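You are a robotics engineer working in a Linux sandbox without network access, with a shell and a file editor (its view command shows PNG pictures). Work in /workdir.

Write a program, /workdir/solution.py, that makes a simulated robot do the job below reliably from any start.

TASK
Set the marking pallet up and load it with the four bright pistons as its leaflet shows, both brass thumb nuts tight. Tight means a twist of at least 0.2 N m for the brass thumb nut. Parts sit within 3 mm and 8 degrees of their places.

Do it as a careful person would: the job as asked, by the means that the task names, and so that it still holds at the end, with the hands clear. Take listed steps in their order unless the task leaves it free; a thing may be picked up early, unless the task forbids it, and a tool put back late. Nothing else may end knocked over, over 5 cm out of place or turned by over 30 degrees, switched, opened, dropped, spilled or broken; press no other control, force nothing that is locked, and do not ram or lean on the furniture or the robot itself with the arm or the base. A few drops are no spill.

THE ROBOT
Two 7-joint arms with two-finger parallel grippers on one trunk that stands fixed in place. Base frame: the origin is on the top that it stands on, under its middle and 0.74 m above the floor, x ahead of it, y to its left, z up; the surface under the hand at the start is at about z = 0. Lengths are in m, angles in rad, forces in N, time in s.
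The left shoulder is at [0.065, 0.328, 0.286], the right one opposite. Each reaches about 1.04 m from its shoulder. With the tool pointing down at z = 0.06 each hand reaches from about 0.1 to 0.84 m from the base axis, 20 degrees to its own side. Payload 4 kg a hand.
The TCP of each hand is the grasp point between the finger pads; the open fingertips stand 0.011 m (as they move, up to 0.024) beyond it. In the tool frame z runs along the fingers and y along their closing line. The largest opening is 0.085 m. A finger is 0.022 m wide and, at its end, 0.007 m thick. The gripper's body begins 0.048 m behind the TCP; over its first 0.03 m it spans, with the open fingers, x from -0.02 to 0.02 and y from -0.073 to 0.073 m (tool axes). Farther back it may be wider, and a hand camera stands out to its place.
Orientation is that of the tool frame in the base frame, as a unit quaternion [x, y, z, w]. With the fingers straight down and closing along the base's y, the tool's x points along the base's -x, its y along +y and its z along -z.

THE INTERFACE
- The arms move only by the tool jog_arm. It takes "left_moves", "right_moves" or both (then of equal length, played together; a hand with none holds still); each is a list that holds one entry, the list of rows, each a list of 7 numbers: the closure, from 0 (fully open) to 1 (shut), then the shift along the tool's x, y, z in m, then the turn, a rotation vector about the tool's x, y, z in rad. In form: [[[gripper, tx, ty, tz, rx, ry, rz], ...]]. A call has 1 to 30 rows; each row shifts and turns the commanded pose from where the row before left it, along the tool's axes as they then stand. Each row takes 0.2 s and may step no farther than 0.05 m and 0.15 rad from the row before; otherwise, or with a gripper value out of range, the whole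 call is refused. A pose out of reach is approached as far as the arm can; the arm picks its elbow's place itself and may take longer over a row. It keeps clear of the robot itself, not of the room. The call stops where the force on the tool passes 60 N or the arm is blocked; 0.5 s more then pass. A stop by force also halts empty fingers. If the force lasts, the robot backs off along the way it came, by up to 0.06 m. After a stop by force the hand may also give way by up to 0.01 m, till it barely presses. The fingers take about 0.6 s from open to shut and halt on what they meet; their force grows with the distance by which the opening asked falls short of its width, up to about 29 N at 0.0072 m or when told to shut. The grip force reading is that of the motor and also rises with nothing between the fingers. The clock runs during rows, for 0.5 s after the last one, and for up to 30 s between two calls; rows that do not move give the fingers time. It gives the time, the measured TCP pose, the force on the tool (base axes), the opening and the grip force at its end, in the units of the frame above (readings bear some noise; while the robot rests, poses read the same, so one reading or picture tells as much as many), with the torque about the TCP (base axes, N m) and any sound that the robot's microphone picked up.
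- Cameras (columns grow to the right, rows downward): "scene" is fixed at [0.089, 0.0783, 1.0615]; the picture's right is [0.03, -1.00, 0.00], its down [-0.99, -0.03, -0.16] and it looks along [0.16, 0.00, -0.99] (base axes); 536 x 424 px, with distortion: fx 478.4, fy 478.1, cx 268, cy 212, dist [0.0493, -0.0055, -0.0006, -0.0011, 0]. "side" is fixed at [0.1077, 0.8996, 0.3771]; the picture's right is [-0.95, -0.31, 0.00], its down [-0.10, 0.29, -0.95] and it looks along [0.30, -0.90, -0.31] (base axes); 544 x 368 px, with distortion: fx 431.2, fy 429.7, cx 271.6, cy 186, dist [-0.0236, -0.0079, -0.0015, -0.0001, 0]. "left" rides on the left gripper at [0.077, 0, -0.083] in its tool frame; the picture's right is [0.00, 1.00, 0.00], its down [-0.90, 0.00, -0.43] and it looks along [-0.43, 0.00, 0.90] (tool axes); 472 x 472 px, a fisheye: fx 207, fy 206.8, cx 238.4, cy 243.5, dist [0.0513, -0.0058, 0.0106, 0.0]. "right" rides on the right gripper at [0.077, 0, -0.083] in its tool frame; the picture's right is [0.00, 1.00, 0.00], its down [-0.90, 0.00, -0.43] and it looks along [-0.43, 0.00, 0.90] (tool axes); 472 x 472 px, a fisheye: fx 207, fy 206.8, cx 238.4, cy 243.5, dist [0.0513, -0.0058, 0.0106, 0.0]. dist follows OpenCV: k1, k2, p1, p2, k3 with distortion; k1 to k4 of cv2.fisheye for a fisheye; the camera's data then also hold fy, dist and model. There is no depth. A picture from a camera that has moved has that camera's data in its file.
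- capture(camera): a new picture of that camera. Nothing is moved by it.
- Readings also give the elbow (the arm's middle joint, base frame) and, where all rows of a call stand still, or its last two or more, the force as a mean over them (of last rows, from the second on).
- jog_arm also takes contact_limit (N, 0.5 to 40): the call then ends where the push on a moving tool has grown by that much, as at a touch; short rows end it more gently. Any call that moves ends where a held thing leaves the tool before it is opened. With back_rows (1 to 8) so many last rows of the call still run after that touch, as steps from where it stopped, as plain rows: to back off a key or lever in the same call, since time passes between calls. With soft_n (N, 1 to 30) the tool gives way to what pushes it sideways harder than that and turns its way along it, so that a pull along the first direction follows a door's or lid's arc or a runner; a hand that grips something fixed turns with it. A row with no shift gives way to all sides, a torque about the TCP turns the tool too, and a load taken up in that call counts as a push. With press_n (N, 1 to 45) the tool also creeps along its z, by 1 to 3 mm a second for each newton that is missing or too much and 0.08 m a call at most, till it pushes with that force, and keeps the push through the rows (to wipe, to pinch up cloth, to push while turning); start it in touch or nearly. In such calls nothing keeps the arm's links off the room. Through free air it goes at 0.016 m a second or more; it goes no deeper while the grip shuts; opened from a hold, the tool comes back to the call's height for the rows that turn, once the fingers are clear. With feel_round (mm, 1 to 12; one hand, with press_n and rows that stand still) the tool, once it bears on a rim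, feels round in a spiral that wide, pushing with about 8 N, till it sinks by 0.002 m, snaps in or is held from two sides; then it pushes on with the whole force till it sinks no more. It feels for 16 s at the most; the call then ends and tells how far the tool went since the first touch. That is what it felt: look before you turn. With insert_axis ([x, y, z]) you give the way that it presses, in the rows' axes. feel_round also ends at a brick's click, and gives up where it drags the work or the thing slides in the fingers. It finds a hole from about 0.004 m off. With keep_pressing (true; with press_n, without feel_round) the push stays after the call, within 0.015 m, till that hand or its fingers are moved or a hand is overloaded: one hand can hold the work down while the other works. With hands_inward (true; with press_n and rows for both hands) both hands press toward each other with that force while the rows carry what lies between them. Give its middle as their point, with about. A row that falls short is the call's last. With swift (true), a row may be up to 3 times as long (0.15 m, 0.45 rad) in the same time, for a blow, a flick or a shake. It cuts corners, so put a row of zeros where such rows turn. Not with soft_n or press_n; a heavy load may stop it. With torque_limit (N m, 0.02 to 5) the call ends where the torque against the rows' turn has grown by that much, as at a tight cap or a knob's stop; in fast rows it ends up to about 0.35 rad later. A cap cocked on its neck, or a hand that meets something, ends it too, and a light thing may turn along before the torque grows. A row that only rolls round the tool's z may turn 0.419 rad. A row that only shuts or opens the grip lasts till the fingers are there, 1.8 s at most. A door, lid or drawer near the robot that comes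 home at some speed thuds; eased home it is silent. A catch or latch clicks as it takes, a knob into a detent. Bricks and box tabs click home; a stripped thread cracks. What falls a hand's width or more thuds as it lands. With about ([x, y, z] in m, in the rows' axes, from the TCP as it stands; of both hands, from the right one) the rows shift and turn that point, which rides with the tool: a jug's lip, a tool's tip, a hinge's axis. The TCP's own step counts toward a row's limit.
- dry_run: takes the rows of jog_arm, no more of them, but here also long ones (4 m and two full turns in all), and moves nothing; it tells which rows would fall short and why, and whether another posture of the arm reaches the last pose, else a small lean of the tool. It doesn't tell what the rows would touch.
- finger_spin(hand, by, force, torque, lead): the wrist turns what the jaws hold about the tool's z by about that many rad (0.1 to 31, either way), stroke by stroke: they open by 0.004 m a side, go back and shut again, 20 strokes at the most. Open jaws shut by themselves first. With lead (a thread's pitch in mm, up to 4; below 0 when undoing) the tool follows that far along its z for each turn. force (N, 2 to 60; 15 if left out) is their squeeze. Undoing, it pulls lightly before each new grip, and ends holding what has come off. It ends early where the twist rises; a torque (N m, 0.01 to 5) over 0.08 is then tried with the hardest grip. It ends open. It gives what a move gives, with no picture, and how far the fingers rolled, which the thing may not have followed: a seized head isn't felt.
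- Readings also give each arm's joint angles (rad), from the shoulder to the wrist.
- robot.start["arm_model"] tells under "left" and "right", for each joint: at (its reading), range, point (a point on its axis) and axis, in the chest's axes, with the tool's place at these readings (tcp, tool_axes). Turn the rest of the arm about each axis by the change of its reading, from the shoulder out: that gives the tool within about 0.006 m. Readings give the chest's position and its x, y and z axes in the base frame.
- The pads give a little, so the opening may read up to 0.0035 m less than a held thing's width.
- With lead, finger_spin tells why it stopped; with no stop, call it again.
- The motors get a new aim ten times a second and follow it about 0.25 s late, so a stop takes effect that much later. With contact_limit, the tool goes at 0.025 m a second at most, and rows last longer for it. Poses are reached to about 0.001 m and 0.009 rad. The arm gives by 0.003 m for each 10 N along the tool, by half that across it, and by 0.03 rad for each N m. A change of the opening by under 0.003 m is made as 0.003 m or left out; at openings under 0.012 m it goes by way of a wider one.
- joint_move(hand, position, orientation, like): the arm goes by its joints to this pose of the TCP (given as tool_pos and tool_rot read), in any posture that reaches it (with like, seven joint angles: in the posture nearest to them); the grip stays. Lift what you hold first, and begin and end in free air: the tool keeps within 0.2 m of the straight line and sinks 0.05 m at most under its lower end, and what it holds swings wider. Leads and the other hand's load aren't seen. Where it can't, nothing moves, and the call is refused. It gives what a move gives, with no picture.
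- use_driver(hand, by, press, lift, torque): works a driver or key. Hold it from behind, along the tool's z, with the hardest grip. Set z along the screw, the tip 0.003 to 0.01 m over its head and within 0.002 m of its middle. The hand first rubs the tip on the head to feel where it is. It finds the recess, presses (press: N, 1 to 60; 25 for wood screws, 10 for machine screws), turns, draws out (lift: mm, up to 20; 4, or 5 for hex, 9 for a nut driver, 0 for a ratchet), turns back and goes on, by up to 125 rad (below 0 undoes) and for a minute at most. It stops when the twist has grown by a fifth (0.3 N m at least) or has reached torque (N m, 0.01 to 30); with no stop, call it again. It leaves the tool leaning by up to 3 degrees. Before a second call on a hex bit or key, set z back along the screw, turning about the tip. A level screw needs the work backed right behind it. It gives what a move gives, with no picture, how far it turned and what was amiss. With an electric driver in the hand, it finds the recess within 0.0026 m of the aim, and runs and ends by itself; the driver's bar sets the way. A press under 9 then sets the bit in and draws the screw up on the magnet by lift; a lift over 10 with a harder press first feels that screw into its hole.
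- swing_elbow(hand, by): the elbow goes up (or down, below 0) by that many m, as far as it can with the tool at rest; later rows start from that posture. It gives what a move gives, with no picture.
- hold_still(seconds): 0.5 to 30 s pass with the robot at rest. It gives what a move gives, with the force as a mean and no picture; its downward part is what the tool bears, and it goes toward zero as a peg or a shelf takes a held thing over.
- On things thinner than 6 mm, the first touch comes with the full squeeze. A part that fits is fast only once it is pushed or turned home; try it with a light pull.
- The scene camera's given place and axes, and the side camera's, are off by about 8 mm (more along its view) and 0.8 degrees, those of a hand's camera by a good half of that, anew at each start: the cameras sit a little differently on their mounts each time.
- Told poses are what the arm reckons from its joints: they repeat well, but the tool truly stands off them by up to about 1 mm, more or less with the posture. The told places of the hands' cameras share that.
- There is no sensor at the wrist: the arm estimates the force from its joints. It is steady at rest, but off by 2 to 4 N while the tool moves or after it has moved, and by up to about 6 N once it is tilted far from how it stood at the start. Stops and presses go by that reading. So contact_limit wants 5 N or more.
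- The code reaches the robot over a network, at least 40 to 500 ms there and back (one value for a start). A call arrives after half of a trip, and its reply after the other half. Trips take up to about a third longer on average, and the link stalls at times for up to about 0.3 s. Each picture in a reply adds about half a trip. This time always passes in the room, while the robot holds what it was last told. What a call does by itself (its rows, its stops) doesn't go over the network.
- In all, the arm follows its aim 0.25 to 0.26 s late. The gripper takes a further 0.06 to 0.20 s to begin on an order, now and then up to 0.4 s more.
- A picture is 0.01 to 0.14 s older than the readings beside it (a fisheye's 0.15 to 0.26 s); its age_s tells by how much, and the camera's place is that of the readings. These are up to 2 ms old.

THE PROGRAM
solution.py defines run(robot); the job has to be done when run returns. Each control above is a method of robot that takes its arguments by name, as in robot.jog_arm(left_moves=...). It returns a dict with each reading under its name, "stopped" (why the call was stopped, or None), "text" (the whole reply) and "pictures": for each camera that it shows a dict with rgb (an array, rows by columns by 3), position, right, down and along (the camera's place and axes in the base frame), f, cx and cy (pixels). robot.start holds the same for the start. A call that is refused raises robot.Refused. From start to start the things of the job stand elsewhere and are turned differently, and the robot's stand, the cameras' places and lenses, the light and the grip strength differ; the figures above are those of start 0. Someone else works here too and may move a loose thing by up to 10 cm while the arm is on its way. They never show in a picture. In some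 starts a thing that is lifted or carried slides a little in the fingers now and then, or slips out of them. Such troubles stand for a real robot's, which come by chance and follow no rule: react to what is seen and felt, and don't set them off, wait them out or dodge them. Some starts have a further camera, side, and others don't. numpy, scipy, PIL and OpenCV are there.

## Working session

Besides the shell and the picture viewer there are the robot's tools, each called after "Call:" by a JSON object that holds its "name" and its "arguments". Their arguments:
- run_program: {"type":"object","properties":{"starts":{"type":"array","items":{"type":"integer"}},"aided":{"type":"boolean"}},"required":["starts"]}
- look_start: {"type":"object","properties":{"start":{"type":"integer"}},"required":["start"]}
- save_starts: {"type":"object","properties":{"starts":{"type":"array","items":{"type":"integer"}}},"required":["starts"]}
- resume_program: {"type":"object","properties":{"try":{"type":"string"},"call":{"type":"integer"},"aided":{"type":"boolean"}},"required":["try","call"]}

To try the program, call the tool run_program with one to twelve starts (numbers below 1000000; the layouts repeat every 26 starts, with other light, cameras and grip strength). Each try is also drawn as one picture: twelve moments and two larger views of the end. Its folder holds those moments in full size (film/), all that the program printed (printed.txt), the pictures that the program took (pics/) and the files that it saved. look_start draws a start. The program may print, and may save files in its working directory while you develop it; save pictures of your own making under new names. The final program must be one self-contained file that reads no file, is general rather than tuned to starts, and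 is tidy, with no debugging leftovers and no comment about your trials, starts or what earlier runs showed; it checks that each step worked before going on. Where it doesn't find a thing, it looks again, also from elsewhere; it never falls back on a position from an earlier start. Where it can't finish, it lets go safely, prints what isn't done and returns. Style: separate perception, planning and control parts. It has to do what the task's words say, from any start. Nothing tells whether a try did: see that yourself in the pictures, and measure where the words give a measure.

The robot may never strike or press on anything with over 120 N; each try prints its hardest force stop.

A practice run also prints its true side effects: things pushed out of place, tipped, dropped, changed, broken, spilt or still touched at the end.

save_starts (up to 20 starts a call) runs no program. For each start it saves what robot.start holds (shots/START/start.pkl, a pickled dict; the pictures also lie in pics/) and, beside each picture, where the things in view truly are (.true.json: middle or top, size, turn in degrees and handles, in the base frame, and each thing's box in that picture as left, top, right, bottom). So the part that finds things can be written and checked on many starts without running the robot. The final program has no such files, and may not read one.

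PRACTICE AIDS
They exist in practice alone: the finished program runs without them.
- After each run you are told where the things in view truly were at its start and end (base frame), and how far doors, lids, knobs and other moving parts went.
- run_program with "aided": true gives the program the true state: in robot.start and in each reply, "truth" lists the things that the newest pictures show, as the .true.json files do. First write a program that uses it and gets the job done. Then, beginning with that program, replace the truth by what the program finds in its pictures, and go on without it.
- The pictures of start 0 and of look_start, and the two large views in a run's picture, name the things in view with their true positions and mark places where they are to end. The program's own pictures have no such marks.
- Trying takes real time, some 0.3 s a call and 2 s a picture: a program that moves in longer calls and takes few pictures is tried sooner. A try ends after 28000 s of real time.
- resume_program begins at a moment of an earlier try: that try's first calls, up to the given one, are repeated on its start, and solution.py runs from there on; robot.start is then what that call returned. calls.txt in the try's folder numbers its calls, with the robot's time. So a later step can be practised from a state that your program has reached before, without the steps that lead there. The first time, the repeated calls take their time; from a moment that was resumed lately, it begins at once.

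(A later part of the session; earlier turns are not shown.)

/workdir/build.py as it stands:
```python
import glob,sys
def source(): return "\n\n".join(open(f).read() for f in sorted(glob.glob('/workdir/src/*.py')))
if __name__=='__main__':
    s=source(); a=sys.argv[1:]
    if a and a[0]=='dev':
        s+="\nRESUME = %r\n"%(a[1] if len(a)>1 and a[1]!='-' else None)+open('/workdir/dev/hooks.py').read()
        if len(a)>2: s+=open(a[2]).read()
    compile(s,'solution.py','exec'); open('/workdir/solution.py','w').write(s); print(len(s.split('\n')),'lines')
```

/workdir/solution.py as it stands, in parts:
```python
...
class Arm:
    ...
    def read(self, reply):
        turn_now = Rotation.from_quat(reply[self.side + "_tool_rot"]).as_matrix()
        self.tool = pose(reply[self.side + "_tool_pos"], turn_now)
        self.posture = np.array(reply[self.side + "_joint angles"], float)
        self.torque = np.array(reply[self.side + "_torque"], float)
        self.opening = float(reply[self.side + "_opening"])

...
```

```bash
cd /workdir; diff -ru tmp/src_040 src | head -300
```

```text
diff -ru tmp/src_040/55_detect.py src/55_detect.py
--- tmp/src_040/55_detect.py	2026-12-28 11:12:48.988362026 +0000
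+++ src/55_detect.py	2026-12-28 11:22:07.401611534 +0000
@@ -161,10 +161,10 @@
     return np.concatenate(values).mean()
 
 
-def piston_score(kind, frame, sights, score, on_mask):
+def piston_score(kind, frame, sights, score, at_a_plate):
     """The score of a piston's edges, weighed by what tells its ends apart.
 
-    Another job's pistons stand upside down and are dark; this job's look so only where they mirror the mask plate.
+    Another job's pistons stand upside down and are dark; this job's look so only where they mirror a plate.
     """
     model = kind.look(tilt_of(frame))
     if model is kind.looks[0]:
@@ -175,7 +175,7 @@
     lead = max((rim_support(model, frame, *sight) - rim_support(other, flipped, *sight) for sight in sights), key=abs)
     if model is kind.model:
         return score * ramp(lead, -0.05, 0.3)
-    return score * ramp(lead, -0.1, 0.1) * (on_mask or ramp(side_darkness(kind, frame, sights), 0.7, 0.45))
+    return score * ramp(lead, -0.1, 0.1) * (at_a_plate or ramp(side_darkness(kind, frame, sights), 0.7, 0.45))
 
 
 def rim_support(model, frame, view, blockers):
diff -ru tmp/src_040/58_scene.py src/58_scene.py
--- tmp/src_040/58_scene.py	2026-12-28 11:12:48.988559096 +0000
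+++ src/58_scene.py	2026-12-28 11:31:41.138422102 +0000
@@ -169,8 +169,7 @@
         strain += 0.3 * wrong_end(kind, fit.frame, *sights[0])
         score = fit.supports[0] + 0.15 * agreeing + 0.03 * (part.spread is STEADY) - strain
         if kind in PISTONS:
-            masks = joined(mask.solid for mask in self.loose(MASK))
-            score = piston_score(kind, fit.frame, sights, score, masks.distance(fit.frame[:3, 3] * [1, 1, 0]) < 0.005)
+            score = piston_score(kind, fit.frame, sights, score, self.at_a_plate(fit.frame[:3, 3]))
         if kind is SLEEVE:
             outline, _ = match_outlines(view, model, fit.frame[None], sights[0][1], self.lookalikes("dark", known))
             score *= ramp(outline[0], 0.15, 0.6)
@@ -195,6 +194,12 @@
             angle, part.bore = bore_angle(part.kind, part.frame, sights)
             part.frame = part.frame @ flat_pose(0, 0, 0, angle * (part.bore > 0))
 
+    def at_a_plate(self, point):
+        """Whether a point lies over the loose mask plate, or over or beside a board."""
+        masks, boards = joined(mask.solid for mask in self.loose(MASK)), self.boards()
+        plates = masks + joined(model.solid.moved(frame).grown(0.025) for model, frame in boards)
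+        return plates.distance(point * [1, 1, 0]) < 0.005
+
     def firm(self, but):
         """All that could bear a part."""
         parts = [part for part in self.parts if (part.goal is not None or part.kind is MASK) and part is not but]
@@ -219,21 +224,22 @@
         return [frame for frame in frames
                 if norm(np.cross(apply(frame, kind.model.middle) - view.eye, ray)) < kind.model.blob_radius]
 
-    def board_along(self, view, ray):
-        """The height of the board over which a ray passes, if it does."""
+    def board_along(self, view, ray, reach=0.023):
+        """The height of the board over which a ray passes within some reach, if it does."""
         heights = [frame[2, 3] for model, frame in self.boards()
-                   if model.blob.moved(frame).distance(view.eye + ray * (0.04 - view.eye[2]) / ray[2]) < 0.023]
+                   if model.blob.moved(frame).distance(view.eye + ray * (0.04 - view.eye[2]) / ray[2]) < reach]
         return max(heights, default=None)
 
     def propped_poses(self, kind, tilt, view, ray, known):
-        """Poses all round a ray in which a piston rests on a board, or higher where something props it up."""
+        """Poses all round a ray in which a piston rests beside a board, on it, or on what stands there."""
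         model, turns = kind.look(math.radians(tilt)), resting_turns(kind, (tilt,))
         turns = turns if tilt % 90 == 0 else turns[::2]
         level, reach = self.board_along(view, ray), (0.04 - view.eye[2]) / ray[2]
         offsets = [(*offset, 0) for offset in itertools.product(range(-18, 19, 9), repeat=2) if norm(offset) < 21]
         frames = np.concatenate([resting_poses(kind.looks[0], turns, view, unit(reach * ray + offset), level)
                                  for offset in np.array(offsets) * MM @ swing(Z, ray).T])
-        frames = np.array([shifted(frames, ray * lift * MM / ray[2]) for lift in range(0, 36, 7)])
+        lifts = [-level, 0.007 - level, *np.arange(0, 36, 7) * MM]
+        frames = np.array([shifted(frames, ray * lift / ray[2]) for lift in lifts])
         balls = kind.looks[0].solid.balls(0.01)
         points = apply(frames, np.vstack([model.hull[-32:], balls[:, :3]]))
         room = self.firm(known).around(points, 0.03).distance(points) - np.append(np.zeros(32), balls[:, 3])
@@ -259,19 +265,22 @@
 
         Of two poses that fit alike, the one that accounts for more edges is the better. A kind that
         nothing has upset is taken to be fallen only if it fits much better so. On the crowded
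-        pallet a slender part may also be propped up half way.
+        pallet a slender part may also be propped up half way, and a piston may lean on a board's edge.
         """
         kinds = [kind for kind in STEPS if kind.model.colour == colour and self.open_goals(kind)]
         found, since = [tracked] * bool(tracked), known.since if known else self.epoch
         attitudes = [(tilts, kind) for kind in kinds for tilts in kind.attitudes]
         if np.isfinite(PALLET.bulk.moved(self.pallet).grown(0.01).entry(view.eye, view.eye + ray)):
             attitudes += [((45,), kind) for kind in kinds if kind in SLENDER]
-        for tilts, kind in sorted(attitudes, key=lambda pair: pair[0]):
+        at_edge = self.board_along(view, ray) is None and self.board_along(view, ray, 0.05) is not None
+        leaning = [((155,), kind) for kind in kinds if at_edge and kind in PISTONS and kind in self.upset]
+        for tilts, kind in sorted(attitudes, key=lambda pair: pair[0]) + leaning:
             fallen = tilts[0] > 0
-            if fallen and kind not in self.upset and any(part.score > CERTAIN for part in found):
+            unlikely = fallen and kind not in self.upset or (tilts, kind) in leaning
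+            if unlikely and any(part.score > CERTAIN for part in found):
                 continue
             for i, (outline, frame) in enumerate(self.guesses(kind, tilts, view, ray, known)):
-                rests = np.abs(frame[2, :3]).max() > 0.999 or kind.is_round
+                rests = (np.abs(frame[2, :3]).max() > 0.999 or kind.is_round) and (tilts, kind) not in leaning
                 for spread in [STEADY] * int(rests) + [LEANING] * int(not rests or fallen and i < 2):
                     part = self.refine(Part(kind, frame, spread, since=since), view, known)
                     part.score = 0.75 * part.score + 0.25 * outline - fallen * (0.03 if kind in self.upset else 0.1)
diff -ru tmp/src_040/65_planner.py src/65_planner.py
--- tmp/src_040/65_planner.py	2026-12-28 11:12:48.988463926 +0000
+++ src/65_planner.py	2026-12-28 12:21:59.221306512 +0000
@@ -3,7 +3,8 @@
 # ======================================================================================
 
 YAWS = np.radians(np.arange(0, 360, 15))
-CARRY_HEIGHT, LOW_CARRY, HOVER = 0.12, 0.065, 0.07
+CARRY_HEIGHT, LOW_CARRY, SKIM, HOVER = 0.12, 0.065, 0.034, 0.07
+BRINK = 0.11                     # how far from the bench's edge a part that tumbles may still go over it
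 PLAY, LEAST_ROOM = 0.009, 0.0012
 REGRASP, ARM_CHANGE, AWKWARD, UNTRIED = 2.0, 3.0, 8.0, 40.0
 LEVELLEST = math.radians(100)    # the least angle between the fingers and straight up
@@ -303,6 +304,14 @@
                 return width + play
         return width + PLAY
 
+    def farthest(self, tool, shift, body):
+        """The last pose along a shift up to which the arm can go straight."""
+        chain, way = self.space.chain, between(tool, shifted(tool, shift), np.linspace(0, 1, 13))
+        postures, misses = chain.refine(np.tile(self.posture, (len(way), 1)), way, 8)
+        free = (misses < MM) & (chain.slack(postures).min(axis=-1) > 0.04)
+        free &= self.space.room(postures, body) > LEAST_ROOM
+        return way[np.cumprod(free[1:]).sum()]
+
     def vantage(self, point, distance, yaw=None, pitch=0.0, bearing=(0.0, 0.0)):
         """A posture that shows a point, near a wished yaw and pitch of the tool and at a bearing in its x and y."""
         yaws, pitches, scales = (v.ravel() for v in np.meshgrid(
@@ -333,7 +342,7 @@
 
 
 def spare_spots(scene, part, chains, stand):
-    """Free places on the bench, within easy reach, where a part can be stood to be gripped anew."""
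+    """Free places on the bench, within easy reach and away from its edges, where a part can be gripped anew."""
     cells, vacant = scene.ground.bare_spots()
     things = scene.obstacles(part)[1:]
     room = np.minimum(things.distance(cells + 0.01 * Z), things.distance(cells + 0.1 * Z) - 0.03)
@@ -341,8 +350,9 @@
     girth = norm(part.kind.model.hull[:, :2]).max()
     costs = 40 * np.maximum(0, girth + 0.045 - room) + 30 * reach ** 2 + norm(cells - scene.pallet[:3, 3])
     costs += 8 * np.maximum(0, 0.25 - stand.distance(cells + 0.05 * Z))
-    costs += 4 * ramp(cells[:, 0], 0.15, 0.05) + 1.5 * ~vacant
-    costs[room < girth + 0.008] = np.inf
+    inside = np.minimum(scene.bench_end - cells[:, 1], cells[:, 0] + 0.06)
+    costs += 4 * ramp(inside, 0.21, BRINK) + 1.5 * ~vacant
+    costs[(room < girth + 0.008) | (inside < BRINK)] = np.inf
     spots = []
     while len(spots) < 4 and np.isfinite(costs.min(initial=np.inf)):
         cell = cells[np.argmin(costs)]
diff -ru tmp/src_040/80_handler.py src/80_handler.py
--- tmp/src_040/80_handler.py	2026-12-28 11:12:48.988641836 +0000
+++ src/80_handler.py	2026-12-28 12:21:59.222800933 +0000
@@ -120,6 +120,17 @@
         arm.set_opening(arm.opening + PLAY)
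         arm.jog(hover, step=0.012)
 
+    def lift(self, arm, height, point):
+        """Lifts a part from a point; at the bench's end it is first drawn inward, just clear of the kit board."""
+        inward = BRINK - (self.scene.bench_end - point[1])
+        if inward > 0.02 and height > SKIM:
+            arm.rise(SKIM, step=0.015)
+            self.scout.check_load(arm)
+            arm.jog(self.scout.planner(arm).farthest(arm.aim, -inward * Y, arm.balls()), step=0.012)
+            height -= SKIM
+        arm.rise(height, step=0.015)
+        self.scout.check_load(arm)
+
     def take(self, part, arm, station):
         """Takes a part and lifts it; off the bench only just over its neighbours, so that it can't fall far."""
         planned = copy.copy(part)
@@ -144,8 +155,7 @@
         lift = max(least_lift(arm.kind), carry_lift(arm.kind, part.frame, height))
         if arm.chain.refine(arm.posture, shifted(arm.aim, (lift + 0.02) * Z), 8)[1] > MM:
             lift = least_lift(arm.kind)
-        arm.rise(lift, step=0.015)
-        self.scout.check_load(arm)
+        self.lift(arm, lift, part.middle)
 
     def move(self, part):
         """Brings a part to its place, or to where it can be taken better; failing that, looks at things anew."""
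```

```bash
cd /workdir; cat src/80_handler.py
```

```text
# ======================================================================================
# Control: taking and putting parts
# ======================================================================================


class Handler:
    """Takes parts and puts them down, and checks each move by sight and by feel."""

    def __init__(self, scout):
        self.scout, self.rig, self.scene = scout, scout.rig, scout.scene
        self.shunned = []

    # ---- where a part can go ----

    def place_targets(self, part):
        """The open places for a part on which no other part lies."""
        kind, strays = part.kind, joined(other.solid for other in self.scene.strays() if other is not part)
        targets = [place_target(kind, self.scene.pallet, goal) for goal in self.scene.open_goals(kind)]
        return [t for t in targets if strays.distance(apply(t.frames[0], kind.model.hull)).min() > 0]

    def bench_targets(self, part, stance):
        spots = spare_spots(self.scene, part, [arm.chain for arm in self.rig.arms], self.rig.stand)
        return bench_targets(part.kind, spots, stance)

    def stopovers(self, part, stance, onward):
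        """Ways of putting a part on the bench in a stance, by the cost of going on to one of some targets."""
        targets = self.bench_targets(part, stance)
        if np.isclose(stance[2, 2], math.cos(math.radians(TIPPING))):
            return [Target(target.frames, cost=3 * REGRASP) for target in targets]
        for arm in self.rig.arms if targets else ():
            planner, extra = self.scout.planner(arm, part), REGRASP + ARM_CHANGE * (arm is not self.scout.arm)
            grasps = planner.grasps_for(Part(part.kind, targets[0].frames[0], STEADY), onward)
            for target in targets:
                station = planner.picking(Part(part.kind, target.frames[0], STEADY), onward, grasps,
                                          limit=min(target.cost, min(t.cost for t in targets) + AWKWARD) - extra)
                target.cost = station.cost + extra if station else target.cost
        return sorted(targets, key=lambda target: target.cost)

    def best_way(self, part, targets, best=None):
        """The cost, arm and grasp that bring a part to one of some targets, unless a better way is known."""
        for arm in sorted(self.rig.arms, key=lambda arm: arm is not self.scout.arm) if targets else ():
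            extra = ARM_CHANGE * (arm is not self.scout.arm)
            station = self.scout.planner(arm, part).picking(
                part, targets, reachable_grasps(part), self.shunned, best[0] - extra if best else np.inf)
            best = (station.cost + extra, arm, station, targets) if station else best
        return best

    def choose(self, part):
        """How to take a part: to its place if that can well be done, else to where it can be gripped anew.

        A fallen part may have to be put down several times: in the open, and then more nearly upright.
        A fallen piston is always stood up first, so that its bore can be found.
        """
        targets = self.place_targets(part)
        way = None if part.fallen and part.kind in PISTONS else self.best_way(part, targets)
        for i, stance in enumerate(stances(part) if targets else ()):
            if not way or way[0] > (UNTRIED if i else AWKWARD):
                stopovers = self.stopovers(part, stance, targets)
                way, targets = self.best_way(part, stopovers, way), targets + stopovers[:16]
        return way and way[1:]

    def go_to_work(self, part, plan):
        """Takes the arm for which a plan gives the better station to its entry; gives the station."""
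        ways = [(arm, plan(self.scout.planner(arm, part))) for arm in self.rig.arms]
        arm, station = min(((arm, station) for arm, station in ways if station), default=(None, None),
                           key=lambda way: way[1].cost + ARM_CHANGE * (way[0] is not self.scout.arm))
        if station is None:
            raise Trouble(f"found no room for the fingers at the {part.kind.name}")
        self.scout.employ(arm)
        self.scout.go(arm, station.entry)
        return station

    # ---- taking ----

    def track(self, arm, part, planned, station, at_hand=False):
        """Looks at a part again, and gives the station's pose moved along with it.

        Between the fingers it can be hard to make out; unless it shows elsewhere, they are left to feel for it.
        """
        kind = planned.kind
        self.scene.update(self.rig.look(arm), part, FAIR if at_hand else np.inf)
        if at_hand and part not in self.scene.parts and self.scene.missing(kind):
            self.scene.parts.append(part)
        if part.goal is not None:
            raise Trouble(f"the {kind.name} is in its place already")
        distance, angle = kind.mismatch(part.frame, planned.frame, kind.is_round and part.fallen)
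        if part not in self.scene.parts or part.kind is not kind or distance > 0.007 or angle > 0.3:
            self.scene.expect_change(planned.middle, kind)
            raise Trouble(f"the {kind.name} is not where it was seen")
        return kind.twin(part.frame, planned.frame, kind.is_round) @ inverse(planned.frame) @ station.tool

    def grip(self, arm, part, planned, station, tool):
        """Brings the fingers round a part and shuts them."""
        kind, grip = part.kind, station.grip
        stopped = arm.jog(tool, step=0.005, pause=1, contact_limit=9)
        if stopped and gap(arm.tool, tool)[0] > 0.003:
            raise Trouble(f"the fingers met something on their way to the {kind.name}")
        tool = self.track(arm, part, planned, station, at_hand=True)
        if gap(tool, arm.aim)[0] > MM or gap(tool, arm.aim)[1] > 0.03:
            arm.jog(tool, step=0.003, contact_limit=9)
        hold = squared(grip, inverse(arm.tool) @ part.frame)
        arm.set_opening(0)
        if abs(arm.opening - grip.width) > 0.004:
            self.scene.expect_change(part.middle, kind)
            part.since = self.scene.epoch
            arm.set_opening(max(arm.opening, grip.width) + PLAY)
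            raise Trouble(f"the fingers did not shut on the {kind.name}")
        self.scene.parts.remove(part)
        arm.kind, arm.grip, arm.hold, arm.gripped = kind, grip, hold, hold

    def square_up(self, part):
        """Squeezes a part that leaves no room for a grip as it lies, which turns it square to the fingers."""
        station = self.go_to_work(part, lambda planner: planner.squeezing(part, self.shunned))
        arm, hover = self.scout.arm, station.tool @ pose(-HOVER * Z)
        self.shunned.append(station.tool)
        arm.set_opening(station.grip.width + PLAY)
        arm.jog(hover)
        arm.jog(station.tool, step=0.005, contact_limit=9)
        arm.set_opening(0)
        arm.set_opening(arm.opening + PLAY)
        arm.jog(hover, step=0.012)

    def lift(self, arm, height, point):
        """Lifts a part from a point; at the bench's end it is first drawn inward, just clear of the kit board."""
        inward = BRINK - (self.scene.bench_end - point[1])
        if inward > 0.02 and height > SKIM:
            arm.rise(SKIM, step=0.015)
            self.scout.check_load(arm)
            arm.jog(self.scout.planner(arm).farthest(arm.aim, -inward * Y, arm.balls()), step=0.012)
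            height -= SKIM
        arm.rise(height, step=0.015)
        self.scout.check_load(arm)

    def take(self, part, arm, station):
        """Takes a part and lifts it; off the bench only just over its neighbours, so that it can't fall far."""
        planned = copy.copy(part)
        height = CARRY_HEIGHT if part.kind is MASK or part in self.scene.strays() else LOW_CARRY
        self.scout.employ(arm)
        self.shunned.append(station.tool)
        if not self.scout.reach(arm, station.entry):
            self.shunned += [station.tool] * 3
            raise Trouble(f"found no way for the arm to the {part.kind.name}")
        arm.set_opening(self.scout.planner(arm, part).widest_opening(station.grip.width, station.tool))
        tool = self.track(arm, part, planned, station)
        if not part.trusted and part.kind.model.colour not in BRIGHT:
            raise Trouble(f"what was taken for a {part.kind.name} does not look like one from near")
        hover = tool @ pose(-HOVER * Z)
        arm.jog(hover)
        try:
            self.grip(arm, part, planned, station, tool)
        except Trouble:
            arm.jog(hover)
            raise
        self.shunned.clear()
        lift = max(least_lift(arm.kind), carry_lift(arm.kind, part.frame, height))
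        if arm.chain.refine(arm.posture, shifted(arm.aim, (lift + 0.02) * Z), 8)[1] > MM:
            lift = least_lift(arm.kind)
        self.lift(arm, lift, part.middle)

    def move(self, part):
        """Brings a part to its place, or to where it can be taken better; failing that, looks at things anew."""
        way = self.choose(part)
        if way:
            arm, station, targets = way
            self.take(part, arm, station)
            self.put(targets)
            return
        if part.fallen:
            with contextlib.suppress(Trouble):
                self.square_up(part)
        self.scene.parts = [other for other in self.scene.parts if other is not part]
        self.scene.expect_change(self.scene.pallet[:3, 3], part.kind)
        self.scout.look_at(part.middle, 0.17)
        raise Trouble(f"found no way to bring the {part.kind.name} to its place")

    # ---- putting ----

    def measure_hold(self, arm):
        """Looks at the held part and the pallet in one picture."""
        self.scout.check_load(arm)
        view = self.rig.look(arm)
        fit = self.scene.find_held(view, arm.kind, arm.tool, arm.hold, arm.gripped, apply(arm.gripped, arm.grip.centre))
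        if fit.support > 0.4:
            arm.hold = fit.frame
        view.blockers += arm.load().moved(arm.tool).grown(MM)
        self.scene.follow_pallet(view)
        return view

    def seat_pose(self, arm, station):
        """The tool's pose that has the held part at its target."""
        frame = station.tool @ station.hold
        if station.target.goal is not None:
            frame = arm.kind.twin(self.scene.pallet @ station.target.goal, frame)
        return frame @ inverse(arm.hold)

    def descend(self, arm, seat):
        """Lets the held part straight down till it bears; gives how far over its seat that is."""
        arm.rise(seat[2, 3] - 0.002 - arm.aim[2, 3], step=0.003, contact_limit=8)
        self.scout.check_load(arm)
        return arm.tool[2, 3] - seat[2, 3]

    def lower(self, arm, seat):
        """Lets the held part down, feeling for the way in where it catches; tells whether it got near enough.

        The mask plate can catch on the studs' shoulders just over its place, so less slack lets it off at first.
        """
        arm.jog(shifted(seat, (arm.kind.entry - arm.kind.proud + 0.002) * Z))
        for attempt in range(3):
            if attempt:
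                arm.feel_for_hole(10, 0.003)
            slack = 0.0025 if arm.kind in PISTONS else 0.0015 if arm.kind is MASK and attempt < 2 else 0.005
            if self.descend(arm, seat) < slack:
                return True
        return False

    def peck(self, arm, seat, rim, offset, axes):
        """Lets the held pin down at the likeliest spot still untried, till its tip is past a rim.

        The rim's height and the offset round which the spots lie, along some axes, count from the seat.
        """
        spots = np.array(list(itertools.product(np.linspace(-4, 4, 21) * MM, repeat=len(axes)))) @ axes
        odds, height = np.exp(-0.5 * (norm(spots) / 0.0015) ** 2), arm.tool[2, 3] - seat[2, 3]
        for _ in range(4 * len(axes) + 1):
            if height > rim - 0.003:
                hover = min(height + 0.002, rim + 0.007)
                arm.jog(shifted(seat, offset + spots[np.argmax(odds)] + hover * Z), step=0.003)
                height = self.descend(arm, seat)
                odds *= ramp(norm((offset + spots - (arm.tool - seat)[:3, 3])[:, :2]), 0.001, 0.003)
        return height <= rim - 0.003

    def thread_pin(self, arm, seat, goal):
        """Finds the hole in the tab, then swings the tab till the pin finds the pallet's hole too.

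        Feeling round under load would swing the pin between the pads, so it is lifted between tries.
        """
        offset = self.scene.tab_offset(goal)
        offset *= norm(offset) > 0.8 * MM
        if not self.peck(arm, seat, PIN.entry, offset, [X, Y]):
            return False
        over_hole = (arm.aim - seat)[:3, 3] * [1, 1, 0] - offset
        return (self.peck(arm, seat, PIN.entry - TAB_HEIGHT * MM, over_hole, [self.scene.pallet[:3, 0]])
                and (arm.tool[2, 3] - seat[2, 3] < 0.003 or self.descend(arm, seat) < 0.005))

    def insert(self, arm, station):
        """Lines the held part up over its target by sight and lets it down; tells whether it got there."""
        kind, goal = arm.kind, station.target.goal
        entry = 0.0 if goal is None else kind.entry
        seat = self.seat_pose(arm, station)
        arm.jog(shifted(seat, (arm.aim[2, 3] - seat[2, 3]) * Z))
        arm.jog(shifted(seat, (entry + 0.007) * Z), step=0.005, pause=1, contact_limit=12)
        view = self.measure_hold(arm)
        seat = self.seat_pose(arm, station)
        if gap(arm.tool, shifted(seat, (entry + 0.007) * Z))[0] > 0.012:
            return False
        if goal is None:
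            return self.descend(arm, shifted(seat, -0.004 * Z)) < 0.012
        if kind is PIN:
            self.scene.follow_tab(view, goal)
            return self.thread_pin(arm, seat, goal)
        return self.lower(arm, shifted(seat, kind.proud * Z))

    def bring(self, arm, targets):
        """Carries the held part to one of some targets; gives the station if it's ready to be let go there."""
        shunned = []
        for _ in range(4):
            station = targets and self.scout.planner(arm).placing(arm.kind, arm.grip, arm.hold, targets, shunned)
            if not station:
                break
            if not self.scout.reach(arm, station.entry):
                shunned.append(station.tool)
                continue
            arm.play([np.zeros(6)])
            self.measure_hold(arm)
            seat = self.seat_pose(arm, station)
            targets = [t if t.goal is None else place_target(arm.kind, self.scene.pallet, t.goal) for t in targets]
            if gap(seat, station.tool)[0] > 0.02 or gap(seat, station.tool)[1] > 0.2:
                continue
            height = arm.aim[2, 3]
            if self.insert(arm, station):
                return station
            arm.rise(max(0.0, height - arm.aim[2, 3]), step=0.012)
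            targets = [t for t in targets if t.goal is not None or not t.shares_spot(station.target)]
        return None

    def draw_back(self, arm, width):
        """Opens the fingers, lifts them clear and gives a picture of what they held."""
        arm.set_opening(max(arm.opening, width + PLAY))
        arm.rise(0.05, step=0.012, pause=1)
        return self.rig.look(arm)

    def let_go(self, arm, station):
        """Releases the held part, and looks whether it stays where it was put.

        A pin that lies on its tab looks much like one that stands in it, so in doubt it is identified afresh.
        """
        scene, kind, goal, frame = self.scene, arm.kind, station.target.goal, arm.tool @ arm.hold
        if goal is not None:
            frame = shifted(kind.twin(scene.pallet @ goal, frame, kind.symmetry == 1), kind.proud * Z)
        arm.kind = None
        view = self.draw_back(arm, arm.grip.width)
        part = scene.find_seated(view, kind, frame)
        scene.parts.append(part)
        if kind is PIN and goal is not None:
            scene.follow_tab(view, goal)
        if kind is not PIN or part.score > 0.7:
            scene.notice_seated(part)
        if part.goal is not None or part.score > SURE and scene.stud_under(part) is not None:
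            scene.follow_pallet(view)
        else:
            scene.expect_change(frame[:3, 3], kind)
            scene.update(view, part)
        arm.rise(max(0.0, arm.chain.tool(station.entry)[2, 3] - arm.aim[2, 3]))

    def put(self, targets):
        """Puts the held part at one of some targets, or failing that on the bench."""
        arm = self.scout.arm
        station = self.bring(arm, targets)
        if station is None:
            self.put_aside(arm)
        else:
            self.let_go(arm, station)

    def put_aside(self, arm):
        """Puts the held part on a free spot of the bench, or failing that right where it is."""
        part = Part(arm.kind, arm.tool @ arm.hold, LEANING)
        tries = (self.bring(arm, self.bench_targets(part, stance)) for stance in stances(part))
        station = next(filter(None, tries), None)
        if station is None:
            arm.rise(-apply(arm.tool, arm.balls()[:, :3])[:, 2].min(), step=0.004, contact_limit=8)
            station = Station(arm.tool, arm.posture, 0.0, Target(None), arm.grip, arm.hold)
        self.let_go(arm, station)

    # ---- the thumb nuts ----

    def felt_twist(self, arm):
        """Turns a nut a little with the hardest grip; its twist is what the wrist loses on letting go."""
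        arm.set_opening(0)
        arm.jog(arm.aim @ flat_pose(0, 0, 0, 0.1))
        gripped = arm.torque[2]
        arm.set_opening(NUT.width + PLAY)
        return gripped - arm.torque[2]

    def screw_down(self, arm, tool):
        """Spins a nut down its stud and tightens it; tells whether it is felt to be tight.

        A leaning hand wanders off the nut as it spins, so it is set back on it more often.
        """
        stint = 15.0 if np.pi - tilt_of(tool) < 0.02 else 5.0
        for spun in np.arange(0, 80, stint):
            height = max(NUT.proud - spun / (2 * np.pi) * THREAD_PITCH * MM, MM)
            aim = shifted(tool @ flat_pose(0, 0, 0, yaw_of(inverse(tool) @ arm.aim)), height * Z)
            arm.set_opening(NUT.width + 2 * PLAY)
            if arm.jog(aim, step=0.005, contact_limit=9) and gap(arm.tool, aim)[0] > 0.004:
                return False
            if arm.spin(stint, 1.6 * TIGHT, THREAD_PITCH):
                arm.make_room_to_roll(0.9)
                twists = []
                while len(twists) < 8 and max(twists, default=0) < 1.25 * TIGHT:
                    twists.append(self.felt_twist(arm))
                if max(twists) > TIGHT:
                    return True
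        return False

    def tighten(self, nut):
        """Tightens a nut that sits on its stud; it counts once it is felt to be tight and seen to be down."""
        scene, seat = self.scene, self.scene.pallet @ self.scene.stud_under(nut)
        station = self.go_to_work(nut, lambda planner: planner.spinning(seat))
        arm = self.scout.arm
        tight = self.screw_down(arm, station.tool)
        view = self.draw_back(arm, NUT.width + PLAY)
        seen = scene.find_seated(view, NUT, seat, nut)
        if tight:
            scene.claim_goal(seen)
        if seen.goal is None:
            scene.expect_change(seat[:3, 3], NUT)
            scene.update(view, nut)
            raise (Trouble if tight else Fruitless)("a thumb nut is not tight yet")
        vars(nut).update(vars(seen))
```

```bash
cd /workdir; python3 build.py dev && python3 -c "import ast;ast.parse(open('solution.py').read());print('ok')"; grep -n "drop" solution.py | head; grep -n "bench_end" src/*.py; cat dev/brief.sh; cat dev/dr.sh
```

```text
3262 lines
ok
961:        drop = unit(view.eye - cells)[..., 2]
962:        share = view.sample(view.unblocked(), pixels) * ramp(drop, 0.1, 0.6) * view.trust
1588:        drop = min((level - lowest for level in self.levels_under(view.eye, ray, known)), key=abs)
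1589:        again = fit_edges(model, shifted(fit.frame, ray * drop / ray[2]), sights, (3, 3, 0.2, 1.5, 1.5, 5), (2, 1.5))
1739:            dropped = colour == "silver" and any(kind in self.upset and self.missing(kind) for kind in PISTONS)
1740:            for ray in self.unexplained(view, colour) + (self.rough_patches(view) if dropped else []):
2209:    def drops(self, kind, grip, holds, targets):
2220:        (costs,), (tools,), (postures,), owners = self.drops(kind, grip, hold[None], targets)
2231:            return np.isfinite(self.drops(kind, grasp.grip, inverse(spins @ grasp.tool), targets)[0]).any()
2258:                totals, _, ends, owners = self.drops(kind, grasp.grip, holds, hopeful)
src/50_layout.py:116:def find_bench_end(views, beyond):
src/56_ground.py:37:    def clutter(self, bench_end, known):
src/56_ground.py:40:        foot = solid[..., 0] & (self.spots[..., 1] < bench_end - 0.03) & (self.spots[..., 0] > 0.02)
src/58_scene.py:9:        self.pallet = self.kit = self.bench_end = self.changed = None
src/58_scene.py:25:        self.bench_end = find_bench_end(views, beyond) or self.bench_end or beyond
src/58_scene.py:48:        wall, end = min([frame[0, 3] for frame in self.leaflets], default=0.55) / MM + 190, self.bench_end / MM
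src/58_scene.py:307:        keep = (rays[:, 2] < -0.3) & (-beyond < self.bench_end - spots[:, 1])
src/58_scene.py:308:        keep &= self.bench_end - spots[:, 1] < WORK_LENGTH
src/58_scene.py:362:        self.clutter = self.ground.clutter(self.bench_end, fixed + self.solids())
src/65_planner.py:353:    inside = np.minimum(scene.bench_end - cells[:, 1], cells[:, 0] + 0.06)
src/75_scout.py:143:        wanted &= (spots[..., 1] < scene.bench_end) & (spots[..., 1] > scene.bench_end - WORK_LENGTH + 0.05)
src/80_handler.py:125:        inward = BRINK - (self.scene.bench_end - point[1])
#!/bin/bash
# very brief log: picks, drops, troubles
grep -v "^  #\|^     \|== PUT\|== STATE\|== INSPECT\|^  File\|^    \|== SPIN\|== mount\|== SURVEY" runs/$1/printed.txt | sed 's/== //; s/ yaw / y/; s/ tilt / t/; s/ sc / s/; s/ gr [0-9.]*//' | cut -c1-${2:-130} | uniq -c | sed 's/^ *1 //'
#!/bin/bash
# compact log of a forced-drop run from the first piston on
bash dev/brief.sh $1 125 | grep -v "^TWIST\|^real\|slipped out" | sed -n "/${2:-wide piston}/,\$p" | sed 's/narrow piston/np/g; s/wide piston/wp/g; s/index pin/pin/g; s/spacer sleeve/slv/g; s/thumb nut/nut/g; s/ left cost/ c/; s/ on pallet.*//; s/ bore [-0-9.]*//' | sed -E 's/([0-9]{2,})\.[0-9]\b/\1/g' | uniq -c | sed 's/^ *1 //'
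```

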